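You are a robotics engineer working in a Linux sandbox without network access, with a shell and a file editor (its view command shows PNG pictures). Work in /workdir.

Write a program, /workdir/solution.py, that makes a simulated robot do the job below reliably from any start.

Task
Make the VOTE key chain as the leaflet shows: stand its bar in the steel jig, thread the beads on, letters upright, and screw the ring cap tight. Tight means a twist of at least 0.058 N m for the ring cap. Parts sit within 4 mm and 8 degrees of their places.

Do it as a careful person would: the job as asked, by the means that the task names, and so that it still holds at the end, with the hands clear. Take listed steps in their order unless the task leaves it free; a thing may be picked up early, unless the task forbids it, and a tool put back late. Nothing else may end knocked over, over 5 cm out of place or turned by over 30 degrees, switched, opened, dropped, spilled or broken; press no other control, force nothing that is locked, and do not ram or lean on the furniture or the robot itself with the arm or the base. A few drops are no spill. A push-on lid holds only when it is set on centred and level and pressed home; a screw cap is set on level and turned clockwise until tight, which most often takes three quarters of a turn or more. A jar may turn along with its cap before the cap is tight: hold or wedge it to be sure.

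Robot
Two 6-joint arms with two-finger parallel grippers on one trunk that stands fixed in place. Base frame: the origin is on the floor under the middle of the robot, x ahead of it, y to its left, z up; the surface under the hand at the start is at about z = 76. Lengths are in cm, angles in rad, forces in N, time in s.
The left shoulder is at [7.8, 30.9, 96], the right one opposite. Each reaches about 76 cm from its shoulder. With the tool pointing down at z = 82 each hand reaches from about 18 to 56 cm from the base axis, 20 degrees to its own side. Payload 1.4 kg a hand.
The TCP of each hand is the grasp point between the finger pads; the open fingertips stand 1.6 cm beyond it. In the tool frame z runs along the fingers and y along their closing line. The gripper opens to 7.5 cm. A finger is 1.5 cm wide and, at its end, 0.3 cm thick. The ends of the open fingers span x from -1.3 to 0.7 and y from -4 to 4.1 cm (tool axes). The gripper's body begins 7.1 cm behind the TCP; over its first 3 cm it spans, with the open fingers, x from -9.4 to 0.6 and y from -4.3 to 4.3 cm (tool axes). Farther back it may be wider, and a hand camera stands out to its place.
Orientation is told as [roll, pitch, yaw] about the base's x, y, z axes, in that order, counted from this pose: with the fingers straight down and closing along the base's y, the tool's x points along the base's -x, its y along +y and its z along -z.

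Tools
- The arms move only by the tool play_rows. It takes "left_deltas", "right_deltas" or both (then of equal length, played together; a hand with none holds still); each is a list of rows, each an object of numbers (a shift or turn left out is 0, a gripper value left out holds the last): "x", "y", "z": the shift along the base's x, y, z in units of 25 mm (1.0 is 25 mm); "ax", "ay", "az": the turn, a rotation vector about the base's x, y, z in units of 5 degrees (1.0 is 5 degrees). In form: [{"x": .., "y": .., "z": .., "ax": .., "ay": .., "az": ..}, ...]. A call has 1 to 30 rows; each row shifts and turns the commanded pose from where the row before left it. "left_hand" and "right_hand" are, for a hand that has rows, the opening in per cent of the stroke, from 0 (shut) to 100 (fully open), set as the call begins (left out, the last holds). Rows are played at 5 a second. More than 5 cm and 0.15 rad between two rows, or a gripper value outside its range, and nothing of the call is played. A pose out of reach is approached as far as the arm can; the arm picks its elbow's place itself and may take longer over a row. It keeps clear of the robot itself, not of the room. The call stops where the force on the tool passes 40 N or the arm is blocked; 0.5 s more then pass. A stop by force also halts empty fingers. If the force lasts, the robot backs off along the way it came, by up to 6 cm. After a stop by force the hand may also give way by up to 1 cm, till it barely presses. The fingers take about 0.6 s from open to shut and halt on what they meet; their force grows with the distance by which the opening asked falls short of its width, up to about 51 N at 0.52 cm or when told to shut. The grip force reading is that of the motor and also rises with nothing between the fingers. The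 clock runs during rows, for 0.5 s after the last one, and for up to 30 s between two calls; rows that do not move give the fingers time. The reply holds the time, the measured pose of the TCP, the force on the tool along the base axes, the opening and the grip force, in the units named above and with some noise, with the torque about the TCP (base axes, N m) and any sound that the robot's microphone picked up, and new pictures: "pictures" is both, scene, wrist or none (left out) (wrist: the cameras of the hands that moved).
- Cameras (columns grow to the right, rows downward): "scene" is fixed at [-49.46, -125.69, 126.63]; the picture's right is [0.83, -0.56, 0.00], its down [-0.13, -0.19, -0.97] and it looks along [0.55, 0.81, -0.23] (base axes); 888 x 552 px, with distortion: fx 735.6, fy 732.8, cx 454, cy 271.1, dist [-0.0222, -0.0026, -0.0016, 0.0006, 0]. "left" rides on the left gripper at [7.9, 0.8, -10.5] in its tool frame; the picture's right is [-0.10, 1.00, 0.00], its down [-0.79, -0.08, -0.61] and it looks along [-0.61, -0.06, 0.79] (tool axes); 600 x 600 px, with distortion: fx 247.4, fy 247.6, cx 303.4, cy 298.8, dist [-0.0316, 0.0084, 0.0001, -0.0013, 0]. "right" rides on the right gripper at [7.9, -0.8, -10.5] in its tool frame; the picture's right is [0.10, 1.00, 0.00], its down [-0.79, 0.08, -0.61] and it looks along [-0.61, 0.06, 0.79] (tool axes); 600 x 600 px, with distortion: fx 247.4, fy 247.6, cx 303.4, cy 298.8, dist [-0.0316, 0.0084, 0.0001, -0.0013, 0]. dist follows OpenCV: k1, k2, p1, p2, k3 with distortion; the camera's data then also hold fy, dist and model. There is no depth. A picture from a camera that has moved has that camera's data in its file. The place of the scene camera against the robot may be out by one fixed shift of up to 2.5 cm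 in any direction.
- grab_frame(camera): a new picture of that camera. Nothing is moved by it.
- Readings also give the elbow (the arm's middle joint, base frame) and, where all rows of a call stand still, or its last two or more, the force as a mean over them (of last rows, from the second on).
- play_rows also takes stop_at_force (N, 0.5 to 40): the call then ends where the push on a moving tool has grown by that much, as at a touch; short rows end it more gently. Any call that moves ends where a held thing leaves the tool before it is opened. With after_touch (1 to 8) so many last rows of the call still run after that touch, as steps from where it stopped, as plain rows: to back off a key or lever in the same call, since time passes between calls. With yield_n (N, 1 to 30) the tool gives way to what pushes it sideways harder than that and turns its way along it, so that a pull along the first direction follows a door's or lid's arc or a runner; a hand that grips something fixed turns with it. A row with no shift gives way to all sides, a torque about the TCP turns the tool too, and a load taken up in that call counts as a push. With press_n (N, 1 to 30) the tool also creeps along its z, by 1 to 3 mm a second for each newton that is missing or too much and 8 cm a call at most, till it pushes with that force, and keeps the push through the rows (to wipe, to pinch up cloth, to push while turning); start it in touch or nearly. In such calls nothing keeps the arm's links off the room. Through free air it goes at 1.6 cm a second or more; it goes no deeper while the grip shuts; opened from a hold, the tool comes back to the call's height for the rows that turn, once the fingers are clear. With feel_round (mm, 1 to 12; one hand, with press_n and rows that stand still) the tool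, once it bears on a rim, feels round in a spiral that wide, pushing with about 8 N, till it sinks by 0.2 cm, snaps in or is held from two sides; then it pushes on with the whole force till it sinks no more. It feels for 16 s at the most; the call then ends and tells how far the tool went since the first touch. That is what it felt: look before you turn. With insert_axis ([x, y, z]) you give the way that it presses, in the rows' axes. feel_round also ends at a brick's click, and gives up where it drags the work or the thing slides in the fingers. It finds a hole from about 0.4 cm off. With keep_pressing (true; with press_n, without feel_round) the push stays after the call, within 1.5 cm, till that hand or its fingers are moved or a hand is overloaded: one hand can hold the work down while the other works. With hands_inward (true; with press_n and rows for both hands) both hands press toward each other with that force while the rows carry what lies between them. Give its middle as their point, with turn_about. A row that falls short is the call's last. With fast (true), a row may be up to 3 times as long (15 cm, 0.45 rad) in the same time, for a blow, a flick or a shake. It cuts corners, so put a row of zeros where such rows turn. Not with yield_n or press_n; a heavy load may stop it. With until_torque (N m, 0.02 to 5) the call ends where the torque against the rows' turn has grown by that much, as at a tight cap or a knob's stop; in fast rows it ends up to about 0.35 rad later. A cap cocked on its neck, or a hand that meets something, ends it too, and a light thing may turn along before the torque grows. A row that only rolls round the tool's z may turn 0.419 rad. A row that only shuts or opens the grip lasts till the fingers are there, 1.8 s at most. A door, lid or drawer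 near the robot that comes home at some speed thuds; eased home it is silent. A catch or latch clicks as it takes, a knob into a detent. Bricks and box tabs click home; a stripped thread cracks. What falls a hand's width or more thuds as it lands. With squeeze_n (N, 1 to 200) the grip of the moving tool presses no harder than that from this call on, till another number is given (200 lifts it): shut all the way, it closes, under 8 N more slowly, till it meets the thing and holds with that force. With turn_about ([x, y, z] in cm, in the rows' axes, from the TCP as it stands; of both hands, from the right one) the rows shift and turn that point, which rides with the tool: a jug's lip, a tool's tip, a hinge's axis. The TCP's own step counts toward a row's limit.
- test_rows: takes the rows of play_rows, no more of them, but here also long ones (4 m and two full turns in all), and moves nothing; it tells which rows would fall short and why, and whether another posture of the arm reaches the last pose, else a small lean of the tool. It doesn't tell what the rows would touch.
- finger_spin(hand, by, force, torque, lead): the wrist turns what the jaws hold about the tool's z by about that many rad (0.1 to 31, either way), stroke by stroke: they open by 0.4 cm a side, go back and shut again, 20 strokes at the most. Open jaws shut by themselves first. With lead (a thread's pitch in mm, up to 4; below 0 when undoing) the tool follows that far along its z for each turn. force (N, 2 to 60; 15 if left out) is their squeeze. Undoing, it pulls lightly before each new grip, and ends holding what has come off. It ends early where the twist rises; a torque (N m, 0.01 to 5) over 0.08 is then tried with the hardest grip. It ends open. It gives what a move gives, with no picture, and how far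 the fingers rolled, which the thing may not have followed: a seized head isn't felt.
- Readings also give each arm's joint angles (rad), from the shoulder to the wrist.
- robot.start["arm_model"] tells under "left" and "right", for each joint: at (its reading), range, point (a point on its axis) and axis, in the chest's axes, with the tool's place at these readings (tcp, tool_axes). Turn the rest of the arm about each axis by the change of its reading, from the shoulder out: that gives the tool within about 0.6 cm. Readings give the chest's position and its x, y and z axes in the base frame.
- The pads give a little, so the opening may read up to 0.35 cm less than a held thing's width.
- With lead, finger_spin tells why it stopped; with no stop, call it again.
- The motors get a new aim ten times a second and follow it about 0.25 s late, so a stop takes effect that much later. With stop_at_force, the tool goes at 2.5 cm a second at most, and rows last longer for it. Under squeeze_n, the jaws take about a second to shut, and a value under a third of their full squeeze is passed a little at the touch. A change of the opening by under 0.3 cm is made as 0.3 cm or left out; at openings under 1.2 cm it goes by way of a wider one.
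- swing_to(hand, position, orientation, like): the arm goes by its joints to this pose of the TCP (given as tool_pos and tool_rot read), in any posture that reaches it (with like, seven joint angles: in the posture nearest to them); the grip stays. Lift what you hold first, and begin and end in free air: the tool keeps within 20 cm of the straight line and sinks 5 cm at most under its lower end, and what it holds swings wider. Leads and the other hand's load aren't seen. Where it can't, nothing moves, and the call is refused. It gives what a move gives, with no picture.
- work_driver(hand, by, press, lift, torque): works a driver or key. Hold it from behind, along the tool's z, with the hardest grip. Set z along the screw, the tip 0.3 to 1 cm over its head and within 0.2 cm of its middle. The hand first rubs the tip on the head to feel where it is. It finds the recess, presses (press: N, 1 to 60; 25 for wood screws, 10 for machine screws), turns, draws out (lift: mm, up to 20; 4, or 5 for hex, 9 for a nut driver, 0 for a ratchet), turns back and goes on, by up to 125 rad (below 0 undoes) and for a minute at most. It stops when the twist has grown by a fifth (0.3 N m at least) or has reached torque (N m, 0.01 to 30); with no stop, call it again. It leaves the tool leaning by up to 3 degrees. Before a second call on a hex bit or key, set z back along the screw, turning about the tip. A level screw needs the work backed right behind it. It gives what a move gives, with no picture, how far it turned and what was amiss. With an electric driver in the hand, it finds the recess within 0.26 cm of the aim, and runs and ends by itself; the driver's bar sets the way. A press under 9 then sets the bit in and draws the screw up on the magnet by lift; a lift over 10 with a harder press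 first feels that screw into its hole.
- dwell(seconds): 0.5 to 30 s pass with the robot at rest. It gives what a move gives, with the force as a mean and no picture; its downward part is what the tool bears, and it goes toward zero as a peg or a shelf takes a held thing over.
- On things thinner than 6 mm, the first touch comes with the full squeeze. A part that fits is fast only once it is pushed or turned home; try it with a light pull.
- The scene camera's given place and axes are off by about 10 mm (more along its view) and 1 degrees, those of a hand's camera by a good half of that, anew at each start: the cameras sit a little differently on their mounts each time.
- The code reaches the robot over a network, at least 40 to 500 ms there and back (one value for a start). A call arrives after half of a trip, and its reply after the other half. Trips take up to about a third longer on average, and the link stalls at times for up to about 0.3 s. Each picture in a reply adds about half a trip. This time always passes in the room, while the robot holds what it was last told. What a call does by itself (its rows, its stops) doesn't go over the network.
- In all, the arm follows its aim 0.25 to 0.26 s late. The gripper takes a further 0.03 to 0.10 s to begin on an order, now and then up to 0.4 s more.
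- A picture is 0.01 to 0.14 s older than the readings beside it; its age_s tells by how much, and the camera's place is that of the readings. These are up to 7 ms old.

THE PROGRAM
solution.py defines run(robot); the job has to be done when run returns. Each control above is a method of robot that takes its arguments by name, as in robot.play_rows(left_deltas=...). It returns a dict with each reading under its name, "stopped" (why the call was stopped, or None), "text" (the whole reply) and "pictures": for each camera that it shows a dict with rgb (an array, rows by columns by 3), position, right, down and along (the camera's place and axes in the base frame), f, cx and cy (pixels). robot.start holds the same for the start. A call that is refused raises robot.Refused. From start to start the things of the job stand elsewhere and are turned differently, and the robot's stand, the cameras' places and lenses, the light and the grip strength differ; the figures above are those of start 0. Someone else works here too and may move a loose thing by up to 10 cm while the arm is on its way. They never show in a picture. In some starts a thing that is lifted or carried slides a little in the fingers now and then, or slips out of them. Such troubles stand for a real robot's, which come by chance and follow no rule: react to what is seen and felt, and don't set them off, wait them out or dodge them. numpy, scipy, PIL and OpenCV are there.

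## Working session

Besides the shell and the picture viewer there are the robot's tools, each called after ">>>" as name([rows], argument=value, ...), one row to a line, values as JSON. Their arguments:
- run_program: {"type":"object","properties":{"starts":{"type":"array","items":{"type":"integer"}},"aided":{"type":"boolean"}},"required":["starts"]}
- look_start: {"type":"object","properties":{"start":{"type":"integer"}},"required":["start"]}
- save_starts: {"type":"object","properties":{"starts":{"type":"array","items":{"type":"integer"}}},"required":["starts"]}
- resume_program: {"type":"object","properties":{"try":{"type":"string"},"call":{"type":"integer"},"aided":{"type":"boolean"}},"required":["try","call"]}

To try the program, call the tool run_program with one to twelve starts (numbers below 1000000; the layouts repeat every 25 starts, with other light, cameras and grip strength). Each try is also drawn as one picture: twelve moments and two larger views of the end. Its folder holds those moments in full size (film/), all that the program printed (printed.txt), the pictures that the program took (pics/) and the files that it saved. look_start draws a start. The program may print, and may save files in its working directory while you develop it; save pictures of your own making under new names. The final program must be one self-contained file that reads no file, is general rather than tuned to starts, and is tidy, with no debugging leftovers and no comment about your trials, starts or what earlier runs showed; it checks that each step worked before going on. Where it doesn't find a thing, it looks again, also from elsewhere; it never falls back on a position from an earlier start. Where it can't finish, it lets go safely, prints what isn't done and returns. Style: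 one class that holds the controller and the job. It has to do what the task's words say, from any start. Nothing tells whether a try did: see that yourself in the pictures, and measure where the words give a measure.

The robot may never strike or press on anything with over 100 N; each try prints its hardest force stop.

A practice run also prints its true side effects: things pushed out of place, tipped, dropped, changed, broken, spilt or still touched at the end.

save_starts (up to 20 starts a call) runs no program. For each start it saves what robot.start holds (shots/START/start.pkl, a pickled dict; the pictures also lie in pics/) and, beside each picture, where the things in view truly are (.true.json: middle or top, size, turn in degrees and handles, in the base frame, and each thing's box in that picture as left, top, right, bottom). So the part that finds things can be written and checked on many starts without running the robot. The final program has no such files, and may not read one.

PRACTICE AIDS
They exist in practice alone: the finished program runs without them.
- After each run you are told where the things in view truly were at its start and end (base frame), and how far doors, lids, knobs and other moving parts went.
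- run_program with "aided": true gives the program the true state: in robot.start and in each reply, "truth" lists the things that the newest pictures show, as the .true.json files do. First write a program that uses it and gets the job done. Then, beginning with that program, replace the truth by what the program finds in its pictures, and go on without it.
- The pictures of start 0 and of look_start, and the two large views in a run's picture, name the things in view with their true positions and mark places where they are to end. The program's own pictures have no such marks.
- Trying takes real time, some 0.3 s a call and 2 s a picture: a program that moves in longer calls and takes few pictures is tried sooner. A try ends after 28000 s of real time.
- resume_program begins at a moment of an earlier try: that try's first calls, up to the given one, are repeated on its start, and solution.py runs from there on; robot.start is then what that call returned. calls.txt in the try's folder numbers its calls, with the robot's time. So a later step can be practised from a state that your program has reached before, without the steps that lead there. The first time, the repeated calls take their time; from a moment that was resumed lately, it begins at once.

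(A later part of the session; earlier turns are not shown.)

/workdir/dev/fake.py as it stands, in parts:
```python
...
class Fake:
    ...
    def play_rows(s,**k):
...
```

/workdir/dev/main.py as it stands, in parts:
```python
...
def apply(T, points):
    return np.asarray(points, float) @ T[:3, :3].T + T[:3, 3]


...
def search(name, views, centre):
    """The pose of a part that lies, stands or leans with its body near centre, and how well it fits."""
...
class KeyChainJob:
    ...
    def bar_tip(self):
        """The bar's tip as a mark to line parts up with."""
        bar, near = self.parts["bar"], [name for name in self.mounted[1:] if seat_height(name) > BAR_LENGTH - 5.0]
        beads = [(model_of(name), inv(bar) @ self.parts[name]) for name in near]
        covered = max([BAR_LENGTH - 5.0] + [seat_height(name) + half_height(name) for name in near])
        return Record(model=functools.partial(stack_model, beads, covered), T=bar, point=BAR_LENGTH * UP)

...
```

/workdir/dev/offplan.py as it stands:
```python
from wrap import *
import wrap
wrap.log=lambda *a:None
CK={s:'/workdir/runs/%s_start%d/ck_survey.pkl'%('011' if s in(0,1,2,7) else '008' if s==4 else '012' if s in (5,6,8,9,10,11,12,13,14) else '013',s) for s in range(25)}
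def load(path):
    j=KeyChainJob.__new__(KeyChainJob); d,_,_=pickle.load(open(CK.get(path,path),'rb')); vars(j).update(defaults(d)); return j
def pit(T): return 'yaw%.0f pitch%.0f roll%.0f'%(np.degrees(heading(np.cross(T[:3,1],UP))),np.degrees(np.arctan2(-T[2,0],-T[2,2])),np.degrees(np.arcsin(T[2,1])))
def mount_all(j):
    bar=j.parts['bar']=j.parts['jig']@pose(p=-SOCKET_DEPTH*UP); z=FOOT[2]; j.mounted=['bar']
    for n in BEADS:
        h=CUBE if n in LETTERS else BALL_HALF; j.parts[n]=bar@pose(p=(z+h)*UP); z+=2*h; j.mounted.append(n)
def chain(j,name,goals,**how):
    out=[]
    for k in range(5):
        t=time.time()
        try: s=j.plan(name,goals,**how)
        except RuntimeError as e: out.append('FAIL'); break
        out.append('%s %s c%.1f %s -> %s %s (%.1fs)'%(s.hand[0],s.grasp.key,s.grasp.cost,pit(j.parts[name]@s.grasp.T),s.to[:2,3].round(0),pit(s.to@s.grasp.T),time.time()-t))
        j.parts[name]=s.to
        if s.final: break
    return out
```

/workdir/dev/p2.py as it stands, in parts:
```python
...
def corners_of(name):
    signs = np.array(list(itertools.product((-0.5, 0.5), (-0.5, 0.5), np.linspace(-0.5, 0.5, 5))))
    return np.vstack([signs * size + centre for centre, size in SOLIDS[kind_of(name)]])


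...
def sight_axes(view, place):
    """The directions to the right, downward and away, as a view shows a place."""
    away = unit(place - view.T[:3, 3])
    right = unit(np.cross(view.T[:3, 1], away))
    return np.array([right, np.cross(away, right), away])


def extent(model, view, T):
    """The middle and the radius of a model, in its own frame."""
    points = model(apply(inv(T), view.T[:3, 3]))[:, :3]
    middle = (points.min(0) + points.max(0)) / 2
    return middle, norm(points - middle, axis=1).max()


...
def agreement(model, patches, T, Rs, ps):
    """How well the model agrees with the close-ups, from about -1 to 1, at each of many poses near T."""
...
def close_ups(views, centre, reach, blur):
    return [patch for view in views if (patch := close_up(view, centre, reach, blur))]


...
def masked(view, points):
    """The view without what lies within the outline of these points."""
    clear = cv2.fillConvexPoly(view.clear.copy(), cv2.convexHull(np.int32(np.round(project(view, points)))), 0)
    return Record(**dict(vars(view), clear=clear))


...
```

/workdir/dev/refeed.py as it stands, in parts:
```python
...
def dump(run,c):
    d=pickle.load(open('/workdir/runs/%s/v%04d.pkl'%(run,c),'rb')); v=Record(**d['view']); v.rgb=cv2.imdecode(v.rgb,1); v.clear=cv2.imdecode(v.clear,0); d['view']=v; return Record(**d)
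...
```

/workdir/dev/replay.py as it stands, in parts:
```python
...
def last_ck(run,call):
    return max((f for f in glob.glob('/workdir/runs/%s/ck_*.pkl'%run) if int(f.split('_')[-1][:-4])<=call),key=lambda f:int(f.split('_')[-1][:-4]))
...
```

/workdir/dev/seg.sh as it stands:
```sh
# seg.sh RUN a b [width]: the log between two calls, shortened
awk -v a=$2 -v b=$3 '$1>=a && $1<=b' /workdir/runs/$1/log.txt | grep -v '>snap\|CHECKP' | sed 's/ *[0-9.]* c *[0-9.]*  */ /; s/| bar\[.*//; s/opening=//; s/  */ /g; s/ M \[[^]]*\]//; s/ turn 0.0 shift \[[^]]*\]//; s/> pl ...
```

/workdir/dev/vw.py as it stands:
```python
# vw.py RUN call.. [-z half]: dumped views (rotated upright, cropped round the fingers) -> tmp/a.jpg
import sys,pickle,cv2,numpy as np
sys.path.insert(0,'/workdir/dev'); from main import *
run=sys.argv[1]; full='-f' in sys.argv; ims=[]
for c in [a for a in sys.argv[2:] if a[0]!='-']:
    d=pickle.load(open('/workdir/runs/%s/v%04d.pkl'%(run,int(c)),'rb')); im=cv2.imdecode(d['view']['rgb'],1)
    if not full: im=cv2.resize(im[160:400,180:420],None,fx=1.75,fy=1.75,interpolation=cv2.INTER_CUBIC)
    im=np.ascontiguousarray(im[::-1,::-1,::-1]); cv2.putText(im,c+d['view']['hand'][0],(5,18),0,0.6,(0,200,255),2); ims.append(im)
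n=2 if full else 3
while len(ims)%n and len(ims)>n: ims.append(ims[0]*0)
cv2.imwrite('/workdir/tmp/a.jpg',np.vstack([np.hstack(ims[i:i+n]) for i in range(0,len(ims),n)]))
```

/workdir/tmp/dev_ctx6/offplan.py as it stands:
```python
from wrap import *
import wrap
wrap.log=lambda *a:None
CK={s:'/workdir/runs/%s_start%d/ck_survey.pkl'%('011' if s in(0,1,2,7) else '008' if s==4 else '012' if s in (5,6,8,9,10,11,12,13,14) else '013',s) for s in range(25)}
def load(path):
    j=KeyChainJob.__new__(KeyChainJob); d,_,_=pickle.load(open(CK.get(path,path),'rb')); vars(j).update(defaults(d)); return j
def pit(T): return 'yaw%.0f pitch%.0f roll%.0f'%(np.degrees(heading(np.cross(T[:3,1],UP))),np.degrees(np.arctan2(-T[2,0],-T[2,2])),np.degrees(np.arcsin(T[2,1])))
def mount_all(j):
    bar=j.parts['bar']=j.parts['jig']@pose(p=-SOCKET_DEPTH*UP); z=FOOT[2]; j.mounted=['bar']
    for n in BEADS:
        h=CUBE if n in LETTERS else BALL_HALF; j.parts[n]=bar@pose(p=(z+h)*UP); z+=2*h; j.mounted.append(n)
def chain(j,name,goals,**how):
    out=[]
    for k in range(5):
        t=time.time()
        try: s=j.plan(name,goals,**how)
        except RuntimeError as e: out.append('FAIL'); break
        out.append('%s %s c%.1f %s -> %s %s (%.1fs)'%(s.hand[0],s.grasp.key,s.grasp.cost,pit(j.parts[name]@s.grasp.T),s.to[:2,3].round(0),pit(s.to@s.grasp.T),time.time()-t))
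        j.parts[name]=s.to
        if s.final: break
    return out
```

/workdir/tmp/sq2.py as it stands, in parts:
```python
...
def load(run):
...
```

>>> resume_program(try="048_start116", call=70, aided=true)

```text
start 116: the program ran to its end; ended at 173 s after 6 calls; force stops 0; side effects: kc bar is still touched; picture: runs/052_start116/film.png
truly, at the start (base frame, cm): beading jig middle [45.9, -17.9, 77.1], turned -61.0 degrees; key chain bar middle [48.6, -3.8, 83.2], turned -90.0 degrees; round bead middle [40.9, 19.5, 76.7], turned -114.0 degrees; gold e bead middle [40.4, -7.6, 76.8], turned -157.0 degrees; red t bead middle [43.4, 15.8, 77.6], turned -85.0 degrees; silver o bead middle [47.6, 12.8, 77.6], turned 36.0 degrees; blue v bead middle [40.2, 6.2, 77.3], turned 58.0 degrees; round bead middle [41.1, 1.2, 77.5], turned -50.0 degrees; ring cap middle [50.8, 1.5, 77.0], turned -57.0 degrees; bead board middle [46.0, 6.0, 77.0], turned -90.0 degrees; key chain leaflet middle [61.0, -5.0, 90.5], turned -90.0 degrees; kitchen scale tare button middle [65.9, 26.5, 77.9], slid to -0.0 (shut 0.0, open 0.2)
truly, at the end (base frame, cm): beading jig middle [45.9, -17.9, 77.1], turned -61.0 degrees; key chain bar middle [48.6, -3.9, 83.2], turned -90.0 degrees; round bead middle [40.9, 19.5, 76.7], turned -114.0 degrees; gold e bead middle [40.4, -7.6, 76.8], turned -157.0 degrees; red t bead middle [43.5, 15.6, 77.6], turned -85.0 degrees; silver o bead middle [47.6, 12.7, 77.6], turned 36.0 degrees; blue v bead middle [40.2, 6.2, 77.3], turned 58.0 degrees; round bead middle [39.7, 1.0, 76.9], turned -111.0 degrees; ring cap middle [50.9, 1.4, 77.0], turned -54.0 degrees; key chain leaflet middle [61.0, -5.0, 90.5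], turned -90.0 degrees; bead board middle [46.1, 5.8, 77.0], turned -90.0 degrees; letter mould right edge middle [74.4, -1.8, 76.5], turned to 0.0 degrees (shut 0.0, open 80.0); letter mould middle [74.5, 5.0, 76.5], turned -90.0 degrees; letter mould left edge middle [74.3, 11.6, 76.5], turned to 0.0 degrees (shut 0.0, open 80.0); stir stick middle [48.4, 58.2, 76.1], turned -94.0 degrees; stir stick middle [51.6, 59.0, 76.1], turned -89.0 degrees
truly, parts that move: kitchen scale tare button slides from 0 (shut) to 2 (open) mm: -0 at the start, -0 to -0 on the way, -0 at the end; letter mould right edge turns from 0 (shut) to 80 (open) degrees: 0 at the start, 0 to 0 on the way, 0 at the end; letter mould left edge turns from 0 (shut) to 80 (open) degrees: 0 at the start, 0 to 0 on the way, 0 at the end
0.75 168.5 0.66 0.1 [48.14, -3.69, 84.66] [] [('key c', [48.6, -3.8, 83.2], 0), ('round', [41.1, 1.2, 77.5], 0), ('bead ', [46.0, 6.0, 77.0], 0)]
0.33 170.4 0.32 50.1 [48.12, -3.67, 84.65] [] [('key c', [48.7, -3.9, 83.2], 1), ('round', [39.6, 1.0, 76.9], 131), ('bead ', [46.1, 5.8, 77.0], 0)]
sq 172.4 0.31 34.5 [48.12, -3.68, 84.65] [] [('key c', [48.6, -3.9, 83.2], 1), ('round', [39.7, 1.0, 76.9], 127), ('bead ', [46.1, 5.8, 77.0], 0)]
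```

```bash
cd /workdir; cat > solution.py <<'E'
import numpy as np
def run(robot):
    def show(tag,r0):
        r=robot.grab_frame(camera='right')
        print(tag,r0['time_s'],r0['right_width'],r0['right_finger_force'],r0['right_tool_pos'],[l for l in r0['text'].split('\n') if 'hear' in l],[(t['name'][:5],t['centre'],t.get('tilt')) for t in r['truth'] if t['name'] in('round bead','bead board','key chain bar') and t['centre'][1]<15])
    show('a',robot.play_rows(right_deltas=[{}],right_hand=0.6*100/7.5,squeeze_n=5.0))
    show('sq',robot.play_rows(right_deltas=[{}],right_hand=0.0,squeeze_n=35.0))
E
```

```text
(no output)
```

>>> resume_program(try="048_start116", call=70, aided=true)

```text
start 116: the program ran to its end; ended at 172 s after 4 calls; force stops 0; side effects: kc bar is still touched; picture: runs/053_start116/film.png
truly, at the start (base frame, cm): beading jig middle [45.9, -17.9, 77.1], turned -61.0 degrees; key chain bar middle [48.6, -3.8, 83.2], turned -90.0 degrees; round bead middle [40.9, 19.5, 76.7], turned -114.0 degrees; gold e bead middle [40.4, -7.6, 76.8], turned -157.0 degrees; red t bead middle [43.4, 15.8, 77.6], turned -85.0 degrees; silver o bead middle [47.6, 12.8, 77.6], turned 36.0 degrees; blue v bead middle [40.2, 6.2, 77.3], turned 58.0 degrees; round bead middle [41.1, 1.2, 77.5], turned -50.0 degrees; ring cap middle [50.8, 1.5, 77.0], turned -57.0 degrees; bead board middle [46.0, 6.0, 77.0], turned -90.0 degrees; key chain leaflet middle [61.0, -5.0, 90.5], turned -90.0 degrees; kitchen scale tare button middle [65.9, 26.5, 77.9], slid to -0.0 (shut 0.0, open 0.2)
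truly, at the end (base frame, cm): beading jig middle [45.9, -17.9, 77.1], turned -61.0 degrees; key chain bar middle [48.6, -3.9, 83.2], turned -90.0 degrees; round bead middle [40.9, 19.5, 76.7], turned -114.0 degrees; gold e bead middle [40.4, -7.6, 76.8], turned -157.0 degrees; red t bead middle [43.4, 15.7, 77.6], turned -85.0 degrees; silver o bead middle [47.6, 12.7, 77.6], turned 36.0 degrees; blue v bead middle [40.2, 6.2, 77.3], turned 57.0 degrees; round bead middle [40.1, -2.9, 76.8], turned 115.0 degrees; ring cap middle [50.9, 1.4, 77.0], turned -54.0 degrees; key chain leaflet middle [61.0, -5.0, 90.5], turned -90.0 degrees; bead board middle [46.1, 5.8, 77.0], turned -90.0 degrees; letter mould right edge middle [74.4, -1.8, 76.5], turned to 0.0 degrees (shut 0.0, open 80.0); letter mould middle [74.5, 5.0, 76.5], turned -90.0 degrees; letter mould left edge middle [74.3, 11.6, 76.5], turned to 0.0 degrees (shut 0.0, open 80.0); stir stick middle [48.4, 58.2, 76.1], turned -94.0 degrees; stir stick middle [51.6, 59.0, 76.1], turned -89.0 degrees
truly, parts that move: kitchen scale tare button slides from 0 (shut) to 2 (open) mm: -0 at the start, -0 to -0 on the way, -0 at the end; letter mould right edge turns from 0 (shut) to 80 (open) degrees: 0 at the start, 0 to 0 on the way, 0 at the end; letter mould left edge turns from 0 (shut) to 80 (open) degrees: 0 at the start, 0 to 0 on the way, 0 at the end
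a 169.6 0.51 0.1 [48.14, -3.69, 84.66] [] [('key c', [48.6, -3.9, 83.2], 1), ('round', [41.1, 1.2, 77.5], 0), ('bead ', [46.0, 6.0, 77.0], 0)]
sq 171.7 0.31 35.1 [48.12, -3.67, 84.65] [] [('key c', [48.6, -3.9, 83.2], 1), ('round', [40.1, -2.9, 76.8], 102), ('bead ', [46.1, 5.8, 77.0], 0)]
```

```bash
cd /workdir; bash dev/seg.sh 048_start116 276 310 220 | grep  'fit ov\|truth' | cut -c1-110 | head -60; ./py dev/vw.py 048_start116 277 280 283 286 290 284
```

```text
 277 fit ov90 cube_model('E',) r s=0.47 rda [0. 0. 0.]
 277 truth E[ 45.9 -18.3 91.3] y-148.0 t0 err[0.2 0.5 1.4] dyaw-0 tilt0 
 278 fit ov91 stack_model([], 7.8000 l s=0.69 rda [ 0. 0.19 -0.02]
 278 fit ov92 stack_model([], 7.8000 r s=0.51 rda [-0. 1.25 -0.16]
 278 fit ov93 past_finger(functools. l s=0.49 rda [ 0. -0.32 0. ]
 278 truth E[ 45.9 -18.3 91.3] y-148.0 t0 err[-0.1 0.2 0.3] dyaw-0 tilt0 
 280 fit ov94 cube_model('E',) r s=0.46 rda [-0.36 -0. -0. ]
 280 truth E[ 45.8 -18. 91.3] y-148.0 t0 err[0.6 0.1 0.4] dyaw0 tilt0 
 281 fit ov95 stack_model([], 7.8000 l s=0.68 rda [ 0.18 0.19 -0.02]
 281 fit ov96 stack_model([], 7.8000 r s=0.54 rda [ 1.5 1.11 -0.13]
 281 fit ov97 past_finger(functools. l s=0.50 rda [-0.67 0.28 0.32]
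 281 truth E[ 45.8 -18. 91.3] y-148.0 t0 err[ 0.8 -1.7 -0.4] dyaw0 tilt0 
 283 fit ov98 cube_model('E',) r s=0.46 rda [ 0.21 -0.16 0. ]
 283 truth E[ 45.8 -17.9 91.3] y-148.0 t0 err[ 0.4 -1.3 -0.2] dyaw0 tilt0 
 284 fit ov99 stack_model([], 7.8000 l s=0.68 rda [-0. -1.49 0.13]
 284 fit ov100 stack_model([], 7.8000 r s=0.52 rda [ 1.5 -0.73 0.11]
 284 fit ov101 past_finger(functools. l s=0.47 rda [-1.47 0.87 0.71]
 284 truth E[ 45.8 -17.8 91.3] y-148.0 t0 err[ 0.9 -3.8 0.8] dyaw0 tilt0 
 286 fit ov102 cube_model('E',) r s=0.46 rda [0.31 0. 0. ]
 286 truth E[ 45.8 -17.7 91.3] y-148.0 t0 err[ 0.7 -2.8 0.2] dyaw0 tilt0 
 287 fit ov103 stack_model([], 7.8000 l s=0.70 rda [ 0.18 0.5 -0.04]
 287 fit ov104 stack_model([], 7.8000 r s=0.50 rda [ 0.12 1.49 -0.19]
 287 fit ov105 past_finger(functools. l s=0.52 rda [-0.89 0.27 0.44]
 287 truth E[ 45.8 -17.7 91.2] y-148.0 t0 err[ 0.9 -3. -0.4] dyaw0 tilt0 
 290 fit ov106 cube_model('E',) r s=0.45 rda [-0.05 -0.16 0. ]
 290 truth E[ 45.9 -17.6 91.4] y-148.0 t0 err[ 1.3 -4.3 -0.9] dyaw0 tilt0 
 291 fit ov107 stack_model([], 7.8000 l s=0.73 rda [ 0. 0.44 -0.04]
 291 fit ov108 stack_model([], 7.8000 r s=0.48 rda [-0.88 2.1 -0.28]
 291 fit ov109 past_finger(functools. l s=0.45 rda [-0. 2.08 -0. ]
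 291 truth E[ 45.9 -17.6 91.4] y-148.0 t0 err[ 0.9 -3.6 -3.2] dyaw0 tilt0 
 294 fit ov110 cube_model('E',) r s=0.46 rda [ 0.05 0.32 -0. ]
 294 truth E[ 45.4 -17.8 91.5] y-148.0 t0 err[ 1.7 -4.3 -3.6] dyaw0 tilt0 
 295 fit ov111 stack_model([], 7.8000 l s=0.74 rda [ 0. 0.56 -0.05]
 295 fit ov112 stack_model([], 7.8000 r s=0.49 rda [-1. -1.99 0.25]
 295 fit ov113 past_finger(functools. l s=0.48 rda [-0.76 0.36 0.41]
 295 truth E[ 45.4 -17.8 91.5] y-148.0 t0 err[ 1. -3.4 -1.5] dyaw0 tilt0 
 297 fit ov114 cube_model('E',) r s=0.43 rda [-0.05 -0.32 0. ]
 297 truth E[ 45.7 -17.8 91.5] y-148.0 t0 err[ 0.3 -3.7 -1.6] dyaw-0 tilt0 
 298 fit ov115 stack_model([], 7.8000 l s=0.69 rda [-0. -0.18 0.02]
 298 fit ov116 stack_model([], 7.8000 r s=0.52 rda [-1.62 -0.26 0.02]
 298 fit ov117 past_finger(functools. l s=0.49 rda [ 0.11 1.5 -0.06]
 298 truth E[ 45.7 -17.8 91.5] y-148.0 t0 err[-0. -1.9 -1.8] dyaw-0 tilt0 
 300 fit ov118 cube_model('E',) r s=0.45 rda [-0.16 0.16 -0. ]
 300 truth E[ 45.6 -18.1 91.5] y-148.0 t0 err[ 0.9 -2.2 -2.2] dyaw-0 tilt0 
 301 fit ov119 stack_model([], 7.8000 l s=0.73 rda [-0.18 0.38 -0.03]
 301 fit ov120 stack_model([], 7.8000 r s=0.49 rda [ 1.5 0.38 -0.04]
 301 fit ov121 past_finger(functools. l s=0.48 rda [-0.56 0.95 0.28]
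 301 truth E[ 45.6 -18.1 91.5] y-148.0 t0 err[ 1.2 -3.9 -2.2] dyaw-0 tilt0 
 303 fit ov122 cube_model('E',) r s=0.46 rda [-0.05 -0. -0. ]
 303 truth E[ 45.6 -18.1 91.5] y-148.0 t0 err[ 0.2 -1.7 -1.8] dyaw0 tilt0 
 304 fit ov123 stack_model([], 7.8000 l s=0.72 rda [ 0. 0.31 -0.03]
 304 fit ov124 stack_model([], 7.8000 r s=0.55 rda [ 0.76 -1.61 0.21]
 304 fit ov125 past_finger(functools. l s=0.51 rda [-1.01 -0.02 0.52]
 304 truth E[ 45.6 -18.1 91.5] y-148.0 t0 err[ 0.8 -2.2 -0.1] dyaw0 tilt0 
 307 fit ov126 cube_model('E',) r s=0.44 rda [0.11 0. 0. ]
 307 truth E[ 46.1 -17.6 91.3] y-148.0 t0 err[ 0.5 -2. 0.4] dyaw0 tilt0 
 308 fit ov127 stack_model([], 7.8000 l s=0.70 rda [ 0. 0.12 -0.01]
 308 fit ov128 stack_model([], 7.8000 r s=0.52 rda [-0.5 -0. -0. ]
 308 fit ov129 past_finger(functools. l s=0.50 rda [-0.45 0.14 0.22]
 308 truth E[ 46.1 -17.6 91.3] y-148.0 t0 err[ 0.7 -1.2 0.2] dyaw0 tilt0 
```

View /workdir/tmp/a.jpg

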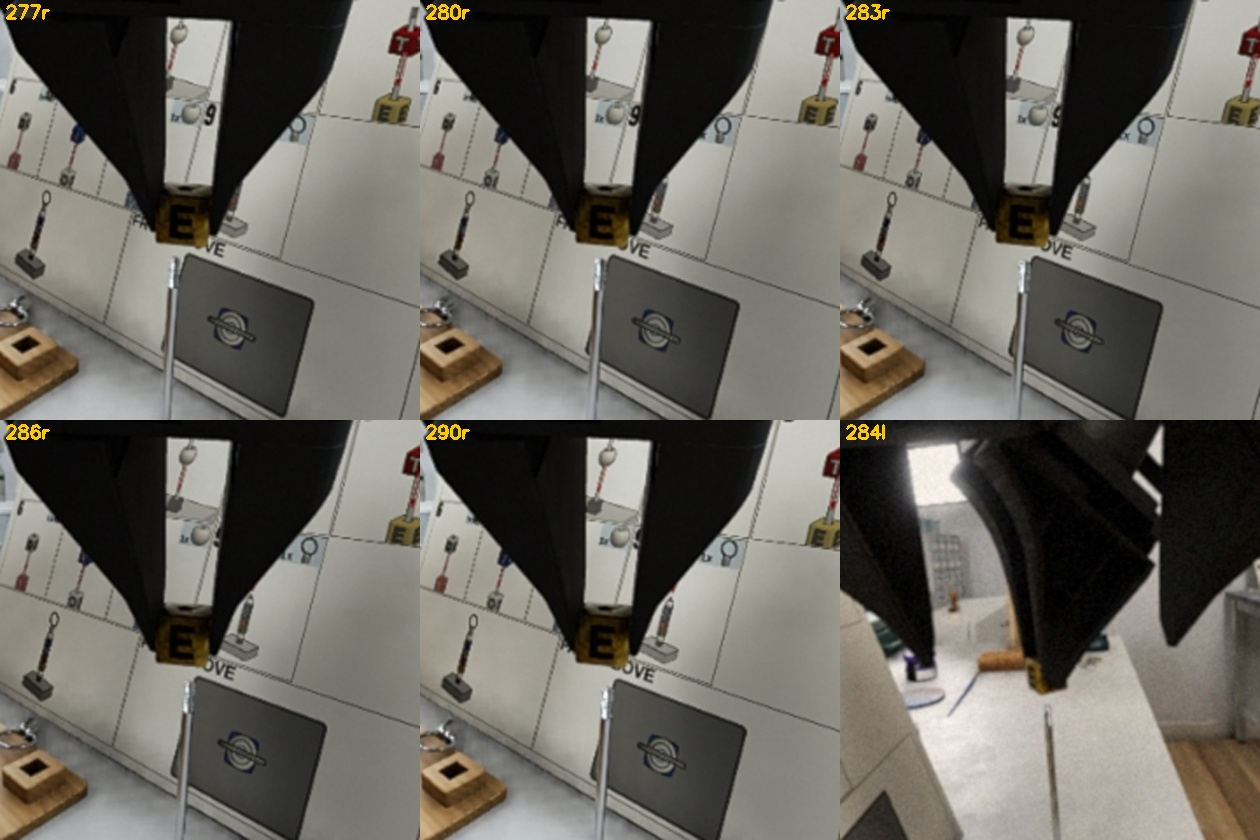

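```bash
cd /workdir; sed -n '/^def rod_edges/,/^def /p;/^def bar_model/,/^def /p;/^def stack_model/,/^def /p' dev/p2.py; sed -n '/^def agreement/,$p' dev/p2.py; sed -n '/^def misplacement/,/^def /p;/^def masked/,/^def /p' dev/p2b.py; cat dev/refeed.py
```

```text
def rod_edges(eye, low, high, radius, gap):
    """The two sides of a round rod on the z axis."""
    side = radius * unit(np.cross(UP, eye))
    return [edge(s * side + low * UP, s * side + high * UP, gap) for s in (-1, 1)]


@functools.cache
def cube_faces(letter):
def bar_model(hidden, eye, covered=FOOT[2]):
    """The bar with its foot hidden up to that height, and its shaft up to covered."""
    rows = rod_edges(eye, covered + 0.2, BAR_LENGTH - 0.15, SHAFT, 0.4)
    tip = circle((BAR_LENGTH - SHAFT) * UP, eye - BAR_LENGTH * UP, SHAFT, 12, 0.0, 2.0)
    rows.append(tip[tip[:, 2] > BAR_LENGTH - SHAFT])
    if hidden < FOOT[2]:
        size = (FOOT[0], FOOT[1], FOOT[2] - hidden)
        rows += box_edges(eye, (0, 0, (hidden + FOOT[2]) / 2), size, 0.2, (-0.9, 0.1), (0.0, 0.1), 0.04)
    return np.vstack(rows)


def stack_model(beads, covered, eye):
def stack_model(beads, covered, eye):
    """The bar's upper end and, counting for less, the beads near it: pairs of model and pose on the bar."""
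    rows = [bar_model(FOOT[2], eye, covered)]
    for model, T in beads:
        part = model(apply(inv(T), eye))
        rows.append(np.c_[apply(T, part[:, :3]), part[:, 3:6] @ T[:3, :3].T, 0.3 * part[:, 6:]])
    return np.vstack(rows)


def jig_model(eye, empty=True):
def agreement(model, patches, T, Rs, ps):
    """How well the model agrees with the close-ups, from about -1 to 1, at each of many poses near T."""
    total, mass = np.zeros(len(ps)), 1e-9
    for patch in patches:
        rows = model(apply(inv(T), patch.eye))
        local = (apply(T, rows[:, :3]) - patch.eye) @ patch.axes.T
        way = rows[:, 3:6] @ (patch.axes @ T[:3, :3]).T
        flat = way[:, :2] - way[:, 2:] * local[:, :2] / local[:, 2:]
        length = norm(flat, axis=1) + 1e-9
        nx, ny = flat[:, 1] / length, -flat[:, 0] / length
        mix = np.c_[rows[:, 7] * (nx * nx - ny * ny), rows[:, 7] * 2 * nx * ny, rows[:, 6] * nx, rows[:, 6] * ny]
        spots = np.float32(rows[:, :3]) @ np.float32(patch.axes @ Rs).transpose(0, 2, 1)
        spots += np.float32((ps - patch.eye) @ patch.axes.T)[:, None]
        pixels = spots[..., :2] * (np.float32(patch.focal) / spots[..., 2:]) + np.float32(patch.middle)
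        values = cv2.remap(patch.field, pixels, None, cv2.INTER_LINEAR)
        total += patch.weight * (values.reshape(len(ps), -1) @ np.float32(mix * length[:, None]).ravel())
        seen = sample(patch.clear, local[:, :2] * patch.focal / local[:, 2:] + patch.middle)
        mass += patch.weight * (length * (np.abs(rows[:, 6]) + rows[:, 7])) @ (0.15 + 0.85 * seen)
    return total / mass


def close_ups(views, centre, reach, blur):
    return [patch for view in views if (patch := close_up(view, centre, reach, blur))]


def fit(model, views, T, sway=LOOSE, blurs=(0.2, 0.1, 0.05), trust=0.012):
    """The model's pose near T and its agreement there; sway tells how far it may well be turned and shifted from T."""
    pivot, size = extent(model, views[0], T)
    random, mean, weights = np.random.default_rng(0), np.zeros(6), np.log(16.5 / np.arange(1, 17))
    weights /= weights.sum()

    def poses(tries):
        steps = np.atleast_2d(tries) * sway
        Rs = Rotation.from_rotvec(steps[:, :3]).as_matrix() @ T[:3, :3]
        return Rs, apply(T, pivot) + steps[:, 3:] - Rs @ pivot

    found, patches = T, []
    for blur in blurs:
        patches = close_ups(views, apply(found, pivot), 1.15 * size + 4 * blur + 0.3, blur)
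        cover = np.diag(np.minimum(1.0, np.repeat([0.9 * blur / size, 0.8 * blur], 3) / (np.array(sway) + 1e-9)) ** 2)
        for _ in range(9 if blur == blurs[-1] else 6):
            steps = random.standard_normal((32, 6)) @ np.linalg.cholesky(cover + 1e-10 * np.eye(6)).T
            steps = np.vstack([steps, -steps])
            doubt = trust * np.log1p(((mean + steps) ** 2).sum(1) / 3)
            best = steps[np.argsort(doubt - agreement(model, patches, found, *poses(mean + steps)))[:len(weights)]]
            mean, cover = mean + weights @ best, 0.35 * cover + 0.65 * (best.T * weights) @ best
            found = pose(*(part[0] for part in poses(mean)))
    return found, agreement(model, patches, found, *poses(mean))[0]


def track(model, view, T, shifts, trust=0.0):
    """The best shift of a model from T, within two given shifts either way, and its agreement there."""
    middle, size = extent(model, view, T)
    coarse, fine = (close_ups([view], apply(T, middle), 1.15 * size + 1.4, blur) for blur in (0.1, 0.05))
    best = np.zeros(2)
    for patches, line, weight in ((coarse + fine, np.linspace(-1, 1, 25), trust), (fine, np.linspace(-0.12, 0.12, 13), 0.0)):
        tries = best + np.array(list(itertools.product(line, line)))
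        scores = agreement(model, patches, T, np.broadcast_to(T[:3, :3], (len(tries), 3, 3)), T[:3, 3] + tries @ shifts)
        k = np.argmax(scores - 0.1 * (tries ** 2).sum(1) - weight * np.log1p((norm(tries @ shifts, axis=1) / 0.15) ** 2))
        best = tries[k]
    return best @ shifts, scores[k]


def misplacement(view, mark, across, upward, least=0.19):
    """The shift that makes a view show a mark just where it is thought to be, or None if it doesn't show it."""
    right, down, _ = sight_axes(view, apply(mark.T, mark.point))
    shift, score = track(mark.model, view, mark.T, np.array([across * right, upward * down]))
    return -shift if score > least + 0.17 * norm(shift) else None


def aligned(model, views, T):
    """The views, each shifted by the little that makes it show a model just at T."""
    shifts = [track(model, view, T, 0.4 * sight_axes(view, T[:3, 3])[:2])[0] for view in views]
    return [Record(**dict(vars(view), T=shifted(view.T, -shift))) for view, shift in zip(views, shifts)]


def turn_seen(model, views, T):
    """By how much a bead is turned from T about the vertical, by views that may each be placed a little off."""
    turns = rad(np.arange(-25, 26))
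    scores = -0.001 * np.abs(turns)
    for patch in close_ups(aligned(model, views, T), T[:3, 3], 2.4, 0.05):
        places = T[:3, 3] + grid_of(0.1, 0.025)[:, :2] @ patch.axes[:2]
        for k, turn in enumerate(turns):
            R = rz(turn) @ T[:3, :3]
            scores[k] += agreement(model, [patch], pose(R, T[:3, 3]), np.tile(R, (len(places), 1, 1)), places).max()
    return turns[scores.argmax()]


def masked(view, points):
    """The view without what lies within the outline of these points."""
    clear = cv2.fillConvexPoly(view.clear.copy(), cv2.convexHull(np.int32(np.round(project(view, points)))), 0)
    return Record(**dict(vars(view), clear=clear))


def best_of(model, views, centre, turns, shifts, blur, keep, pivot=(0, 0, 0), reach=3.0):
    """The few best poses that have one of these rotations and the pivot at one of these shifts from centre."""
    patches, found = close_ups(views, centre, reach, blur), []
    for R in turns:
        T = pose(R, centre - R @ pivot)
        scores = agreement(model, patches, T, np.broadcast_to(R, (len(shifts), 3, 3)), T[:3, 3] + shifts)
        found.append((scores.max(), shifted(T, shifts[scores.argmax()])))
    return [T for _, T in sorted(found, key=lambda pair: -pair[0])[:keep]]


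def grid_of(reach, step, heights=(0.0,)):
    line = np.arange(-reach, reach + 1e-6, step)
    return np.array(list(itertools.product(line, line, heights)))


def views_of(views, centre, count, reach=1.0):
    """The nearest views that show centre unhidden, from sides as different as there are."""
    ring = centre + reach * np.vstack([np.zeros(3), np.eye(3)[:2], -np.eye(3)[:2]])
    options = [view for view in views if sample(view.clear, project(view, ring)).mean() > 0.7]
    chosen = []
    while options and len(chosen) < count:
        def cost(view):
            sight = view.T[:3, 3] - centre
            apart = min([angle_between(sight, other.T[:3, 3] - centre) for other in chosen] + [0.5])
            return np.log(norm(sight)) - apart + 2 * max(0.0, 0.45 - unit(sight)[2])
        chosen.append(options.pop(int(np.argmin([cost(view) for view in options]))))
    return chosen


def plan_view(views, low, high, height, step, share=0.5):
    """The plane at this height from above (rows along x), white balanced, and the place of each of its pixels."""
    xs, ys = np.arange(low[0], high[0], step), np.arange(low[1], high[1], step)
    places = np.stack(np.broadcast_arrays(xs[:, None], ys[None, :], height), axis=-1)
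    layers, merits = [], []
    for view in views:
        pixels = project(view, places).astype(np.float32)
        sight = view.T[:3, 3] - places
        far = norm(sight, axis=-1)
        merit = cv2.remap(view.clear, pixels, None, cv2.INTER_NEAREST) * (sight[..., 2] / far) ** 3 / far ** 2
        layers.append(cv2.remap(view.rgb, pixels, None, cv2.INTER_LINEAR) / white_of(view))
        merits.append(np.float32(merit))
    merits = np.array(merits)
    merits = np.where(merits >= share * merits.max(0), merits, 0) + 1e-12
    return sum(layer * merit[..., None] for layer, merit in zip(layers, merits)) / merits.sum(0)[..., None], places


def white_of(view):
    """The colour that the bench and the leaflet have in a view."""
    colours = view.rgb[::6, ::6][view.clear[::6, ::6] > 0].astype(np.float32)
    light = colours.min(1)
    return np.median(colours[light >= np.percentile(light, 70)], axis=0)

# refeed.py RUN..: replays the sightings of each feed with the present sight_load; errors in mm (across, along own ray, up)
from replay import *
import re
M.track=W._track
def dump(run,c):
    d=pickle.load(open('/workdir/runs/%s/v%04d.pkl'%(run,c),'rb')); v=Record(**d['view']); v.rgb=cv2.imdecode(v.rgb,1); v.clear=cv2.imdecode(v.clear,0); d['view']=v; return Record(**d)
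def feeds(run):
    cur=None
    for l in open('/workdir/runs/%s/log.txt'%run):
        if re.search(r'  feed ',l):
            if cur: yield cur
            cur=[]
        elif cur is not None and re.search(r'  sight_load (\w+) \{\} True',l): cur.append(int(l.split()[0]))
    if cur: yield cur
def replay(run,calls,step=None):
    j=load(last_ck(run,calls[0])); out=[]
    for k,c in enumerate(calls):
        try: own,side=dump(run,c+1),dump(run,c+2)
        except FileNotFoundError: break
        h=own.view.hand; o=OTHER[h]
        if side.view.hand!=o: break
        if k==0:
            j.parts,j.load,j.mounted=own.parts,own.load,own.mounted; j.bias={x:np.zeros(3) for x in HANDS}
            name=j.load[h].name; mark=Record(model=jig_model,T=j.parts['jig'],point=np.zeros(3)) if name=='bar' else j.bar_tip()
        qs={h:own.view.q,o:side.view.q}; j.joints=lambda x:qs[x]; j.width=lambda x:own.widths[x]
        j.snap=lambda x:j.located(Record(**vars((own if x==h else side).view)))
        def err():
            T=j.held_pose(h); t=truth_of(own,name,T); e=mid(name,T)-apply(own.G,t['centre']); ref='jig' if name=='bar' else 'bar'
            t=truth_of(own,ref,j.parts[ref]); e=e-(mid(ref,j.parts[ref])-apply(own.G,t['centre']))
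            a=unit((T[:3,3]-own.view.T[:3,3])*[1,1,0]); return np.array([np.cross(a,UP),a,UP])@e*10
        try:
            if k==0: out.append(err())
            (step or KeyChainJob.sight_load)(j,h,mark,True); out.append(err())
        except RuntimeError: out.append(np.full(3,np.nan))
        except TypeError:
            if not own.truth or truth_of(own,name,j.held_pose(h)) is None: continue
            raise
        if k>=3: break
    return name,out
def main(step=None):
    E=[]
    for run in sys.argv[1:]:
        if run[0]=='-': continue
        for calls in feeds(run):
            try: name,out=replay(run,calls,step) if (dump(run,calls[0]+1).mounted==[])==('-b' in sys.argv) else (None,[])
            except (TypeError,UnboundLocalError): continue
            if name is None: continue
            if (name=='bar')!=('-b' in sys.argv): continue
            print(run[:3]+run[9:],name,' '.join('(%.0f,%.0f,%.0f)'%tuple(e) for e in out),flush=True); E+=out[1:]
    E=np.array(E); print('n',len(E),'fail',np.isnan(E[:,0]).sum(),'rms',np.sqrt(np.nanmean(E**2,0)),'p90',np.nanpercentile(np.abs(E),90,axis=0))
if __name__=='__main__': main()
```

```bash
cd /workdir; cat dev/replay.py | head -40; cat > tmp/feeds.py <<'E'
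import glob,re,collections
C=collections.Counter()
for d in sorted(glob.glob('/workdir/runs/0[34]*')):
    try: L=open(d+'/log.txt',errors='ignore').read().split('\n')
    except FileNotFoundError: continue
    if not any('stand_bar' in l for l in L): continue
    name=None; seq=None
    def close(res):
        global seq
        if seq is not None:
            n=len(re.findall(r'S(?:pS)*pp',seq+('p' if 0 else '')))+0
            C[(name,res,seq.count('Spp')+1-(res!='ok'))]+=1
            if seq.count('Spp') or res!='ok': print(d[-12:],name,res,seq)
        seq=None
    for l in L:
        m=re.search(r'  (thread (\w+)|stand_bar|set_cap)\b',l)
        if m and 'CHECK' not in l and '!!' not in l: name={'first':'round','last':'round'}.get(m[2],'cube') if m[2] else m[1]
        if re.search(r'  feed ',l): seq=''
        elif seq is not None:
            if '  sight_load' in l: seq+='S'
            elif '> play' in l and 'stop_at_force' not in l: seq+='p'
            elif '  leave ' in l: close('ok')
            elif '!!' in l: close('fail')
for k in sorted(C): print(k,C[k])
E
python3 tmp/feeds.py; cat > tmp/prof.py <<'E'
import sys; sys.path.insert(0,'/workdir/dev')
from refeed import *
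def profile(run,c,cover=None):
    own=dump(run,c); j=load(last_ck(run,c)); j.parts,j.load,j.mounted=own.parts,own.load,own.mounted
    mark=j.bar_tip(); v=own.view; h=v.hand; held=own.tools[h]@own.load[h].T
    v=masked(v,apply(held,corners_of(own.load[h].name)))
    right,down,_=sight_axes(v,apply(mark.T,mark.point))
    model=mark.model if cover is None else functools.partial(stack_model,[],cover)
    middle,size=extent(model,v,mark.T); P=sum((close_ups([v],apply(mark.T,middle),1.15*size+1.4,b) for b in(0.1,0.05)),[])
    xs=np.arange(-0.6,0.61,0.05); out=[]
    for x in xs:
        ps=mark.T[:3,3]+x*right+np.outer(np.arange(-0.3,0.31,0.05),down)
        out.append(agreement(model,P,mark.T,np.broadcast_to(mark.T[:3,:3],(len(ps),3,3)),ps).max())
    return xs,np.array(out)
for c in (277,280,283,286):
    for cov in (None,3.9): print(c,cov,' '.join('%2d'%(100*s) for s in profile('048_start116',c,cov)[1]))
print('        ',' '.join('%2d'%round(abs(x)*20) for x in np.arange(-0.6,0.61,0.05)))
E
cd tmp && ../py prof.py
```

```text
# rebuilds a run's first survey from its pictures (cached in tmp/map_RUN.pkl) and loads its dumped views
from offplan import *
import json,wrap as W
def pic(run,name):
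    f='/workdir/runs/%s/pics/%s'%(run,name); d=json.load(open(f+'.json')); d['rgb']=cv2.imread(f+'.png')[:,:,::-1].copy(); return d
def rebuild(run):
    c='/workdir/tmp/map_%s.pkl'%run
    if os.path.exists(c):
        j=KeyChainJob.__new__(KeyChainJob); vars(j).update(pickle.load(open(c,'rb'))); return j
    ck=glob.glob('/workdir/runs/%s/ck_survey0_*.pkl'%run)[0]; j=load(ck); n=int(ck.split('_')[-1][:-4]); old=j.board; G=j.G
    views=[]
    for f in sorted(glob.glob('/workdir/runs/%s/pics/*.json'%run)):
        name=os.path.basename(f)[:-5]; k,h=name.split('_')[:2]
        if 0<int(k)<=n+1 and h in HANDS:
            p=pic(run,name); q=joints_for(camera_pose(p)@inv(j.mount[h]),h)
            views.append(Record(hand=h,rgb=p['rgb'],lens=j.lens[h],q=q,mount=j.mount[h],T=j.tool_at(h,q)@j.eye(h),clear=hand_mask(j.lens[h],j.eye(h),7.5,j.size)))
    j.high,j.views,j.pairs=views[:14],[],[]
    j.take_in(views,(4,3,2,1.5,1,0.7,0.5,0.5))
    D=old@inv(j.board); j.level=D@j.level; j.shift_views(D); j.board=old
    pickle.dump(vars(j),open(c,'wb')); return j
def dumps(run):
    for f in sorted(glob.glob('/workdir/runs/%s/v0*.pkl'%run)):
        d=pickle.load(open(f,'rb')); v=Record(**d['view']); v.rgb=cv2.imdecode(v.rgb,1); v.clear=cv2.imdecode(v.clear,0); d['view']=v; d['call']=int(f[-8:-4]); yield Record(**d)
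def truth_of(d,name,T):
    ts=[t for t in d.truth if t['name']==NAMES[name.split()[-1]]]
    return min(ts,key=lambda t:norm(mid(name,T)-apply(d.G,t['centre'])),default=None)
def views_between(run,j,a,b,widths=(7.5,)):
    views=[]; calls=[int(l.split()[0]) for l in open('/workdir/runs/%s/calls.txt'%run) if 'grab_frame' in l]
    fs=[f for f in sorted(glob.glob('/workdir/runs/%s/pics/*.json'%run),key=lambda f:int(os.path.basename(f).split('_')[0])) if not os.path.basename(f).startswith('000')]
    for k,f in zip(calls[-len(fs):],fs):
        name=os.path.basename(f)[:-5]; h=name.split('_')[1]
        if a<k<=b and h in HANDS:
            p=pic(run,name); q=joints_for(camera_pose(p)@inv(j.mount[h]),h); j.bias[h]=np.zeros(3)
            m=np.minimum.reduce([hand_mask(j.lens[h],j.eye(h),w,j.size) for w in widths])
            views.append(Record(hand=h,rgb=p['rgb'],lens=j.lens[h],q=q,mount=j.mount[h],T=j.tool_at(h,q)@j.eye(h),clear=m))
    return views
def last_ck(run,call):
    return max((f for f in glob.glob('/workdir/runs/%s/ck_*.pkl'%run) if int(f.split('_')[-1][:-4])<=call),key=lambda f:int(f.split('_')[-1][:-4]))
def sheet(views,model,T,half,c=None,out='/workdir/tmp/a.jpg',n=220):
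    ims=[draw(v,model,T,half,n,c) for v in views]
s/030_start0 set_cap fail pppppS
/030_start16 round ok pppSpSppSppSpSp
/030_start18 set_cap ok pppSpSppSpSp
/033_start13 cube ok pppSppSp
/033_start13 set_cap ok ppppSpSpSpSpp
/033_start15 cube ok pppSpSppSpSpSpSpp
/033_start15 cube ok pppSppSp
/033_start15 round ok pppSpSpSpSpp
/033_start15 set_cap ok pppSpSppSpSppSppSpSp
/033_start17 stand_bar ok pppSpSpSpSpp
/033_start17 set_cap ok pppSpSpSpSpp
/033_start22 set_cap ok ppppSpSpSpSpp
/034_start33 stand_bar ok pppSpSpSpSpp
/034_start33 set_cap ok ppppSpSpSpSpp
/034_start44 stand_bar ok pppSpSpSpSpp
/034_start45 stand_bar ok pppSpSpSpSpp
/035_start28 stand_bar ok pppSpSppSpSpSpSpppSpSpSpSppSpSpSpSpp
/035_start31 round fail pp
/035_start35 stand_bar ok pppSpSpSpSpp
/035_start35 cube fail pp
/035_start37 stand_bar fail pppSpSpSppSpSppSpSpSpSpppSpSpSpSppp
/035_start41 stand_bar ok pppSpSpSpSpp
/035_start41 cube fail pppSpSppSppSpSppSpp
/035_start41 set_cap ok ppppSpSpSpSpp
/035_start46 cube fail pppSpSpSpSppSpSppSpSpSppSpp
/035_start46 cube fail pppSpSppSppSpSpSpSpppSpp
/035_start46 cube ok pppSpSpSpSpp
/035_start46 set_cap ok ppppSpSpSpSpp
/038_start53 stand_bar fail 
/038_start53 stand_bar ok pppSpSpSpSpp
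/038_start62 stand_bar fail 
/038_start62 stand_bar fail pp
/038_start62 stand_bar fail ppS
/038_start62 stand_bar fail ppSpSpSpSppp
/038_start62 stand_bar fail ppSpSpS
/038_start66 stand_bar fail 
/038_start70 stand_bar fail 
/038_start70 stand_bar ok pppSpSpSpSpppSpSpSpSpp
/038_start70 stand_bar fail ppp
/038_start70 stand_bar fail pp
040_start100 stand_bar ok pppSpSpSpSpp
040_start108 cube ok pppSpSpSppSpSpSp
040_start112 cube ok pppSppSp
040_start112 set_cap ok ppppSpSpSpSpp
040_start119 stand_bar ok pppSpSpSpSpp
040_start120 stand_bar ok pppSpSpSpSpp
040_start121 stand_bar ok pppSpSpSpSpp
040_start121 cube ok pppSpSpSpSpp
040_start121 set_cap ok ppppSpSppSpSp
046_start101 stand_bar ok pppSpSpSpSpp
046_start102 stand_bar ok pppSpSpSpSpp
046_start107 stand_bar ok pppSpSpSpSpp
046_start107 set_cap ok pppSpSpSpSpp
046_start109 stand_bar ok pppSpSpSpSpppSpSpSpSpppSpSpSpSp
046_start109 round ok pppSpSpSpSpp
046_start109 set_cap ok pppSpSppSpSppSp
048_start110 stand_bar ok pppSpSpSpSpp
048_start110 cube ok pppSpSpSpSpp
048_start113 round ok pppSpSpSpSpp
048_start114 stand_bar ok pppSpSpSpSpp
048_start115 stand_bar ok pppSpSpSpSpp
048_start116 cube fail pppSpSpSpSppSppSpSpSpSppSpp
('cube', 'fail', 0) 1
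('cube', 'fail', 4) 4
('cube', 'ok', 1) 186
('cube', 'ok', 2) 7
('cube', 'ok', 3) 1
('round', 'fail', 0) 1
('round', 'ok', 1) 93
('round', 'ok', 2) 3
('round', 'ok', 3) 1
('set_cap', 'fail', 0) 1
('set_cap', 'ok', 1) 35
('set_cap', 'ok', 2) 10
('set_cap', 'ok', 3) 1
('set_cap', 'ok', 4) 1
('stand_bar', 'fail', 0) 9
('stand_bar', 'fail', 1) 1
('stand_bar', 'fail', 4) 1
('stand_bar', 'ok', 1) 34
('stand_bar', 'ok', 2) 17
('stand_bar', 'ok', 3) 2
('stand_bar', 'ok', 5) 1
277 None  5  9 15 19 20 19 26 28 28 36 43 44 47 45 49 44 40 43 41 37 33 28 22 13 10
277 3.9  0  3  8 12 14 20 24 26 26 33 37 40 42 45 46 39 36 38 35 31 28 22 17 10  6
280 None  0  3  9 14 17 18 18 23 26 28 36 41 41 40 42 46 41 42 43 40 36 32 30 24 15
280 3.9 -6 -3  1  5  9 15 18 22 25 26 33 35 36 37 39 46 40 38 38 34 30 25 21 16 11
283 None 15 18 18 22 26 29 35 40 41 41 41 41 43 42 43 45 39 34 31 29 20 16 14 12  9
283 3.9  7 10 16 22 27 29 33 35 36 35 37 40 40 36 38 37 32 28 21 19 15  9  6  4  2
286 None 20 31 33 36 40 40 39 39 42 43 40 40 44 41 36 30 28 23 16 14 13 12 10  6  2
286 3.9 20 28 32 33 35 35 35 36 41 41 40 37 38 34 32 25 20 17 10  7  5  4  2  0 -1
         12 11 10  9  8  7  6  5  4  3  2  1  0  1  2  3  4  5  6  7  8  9 10 11 12
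```

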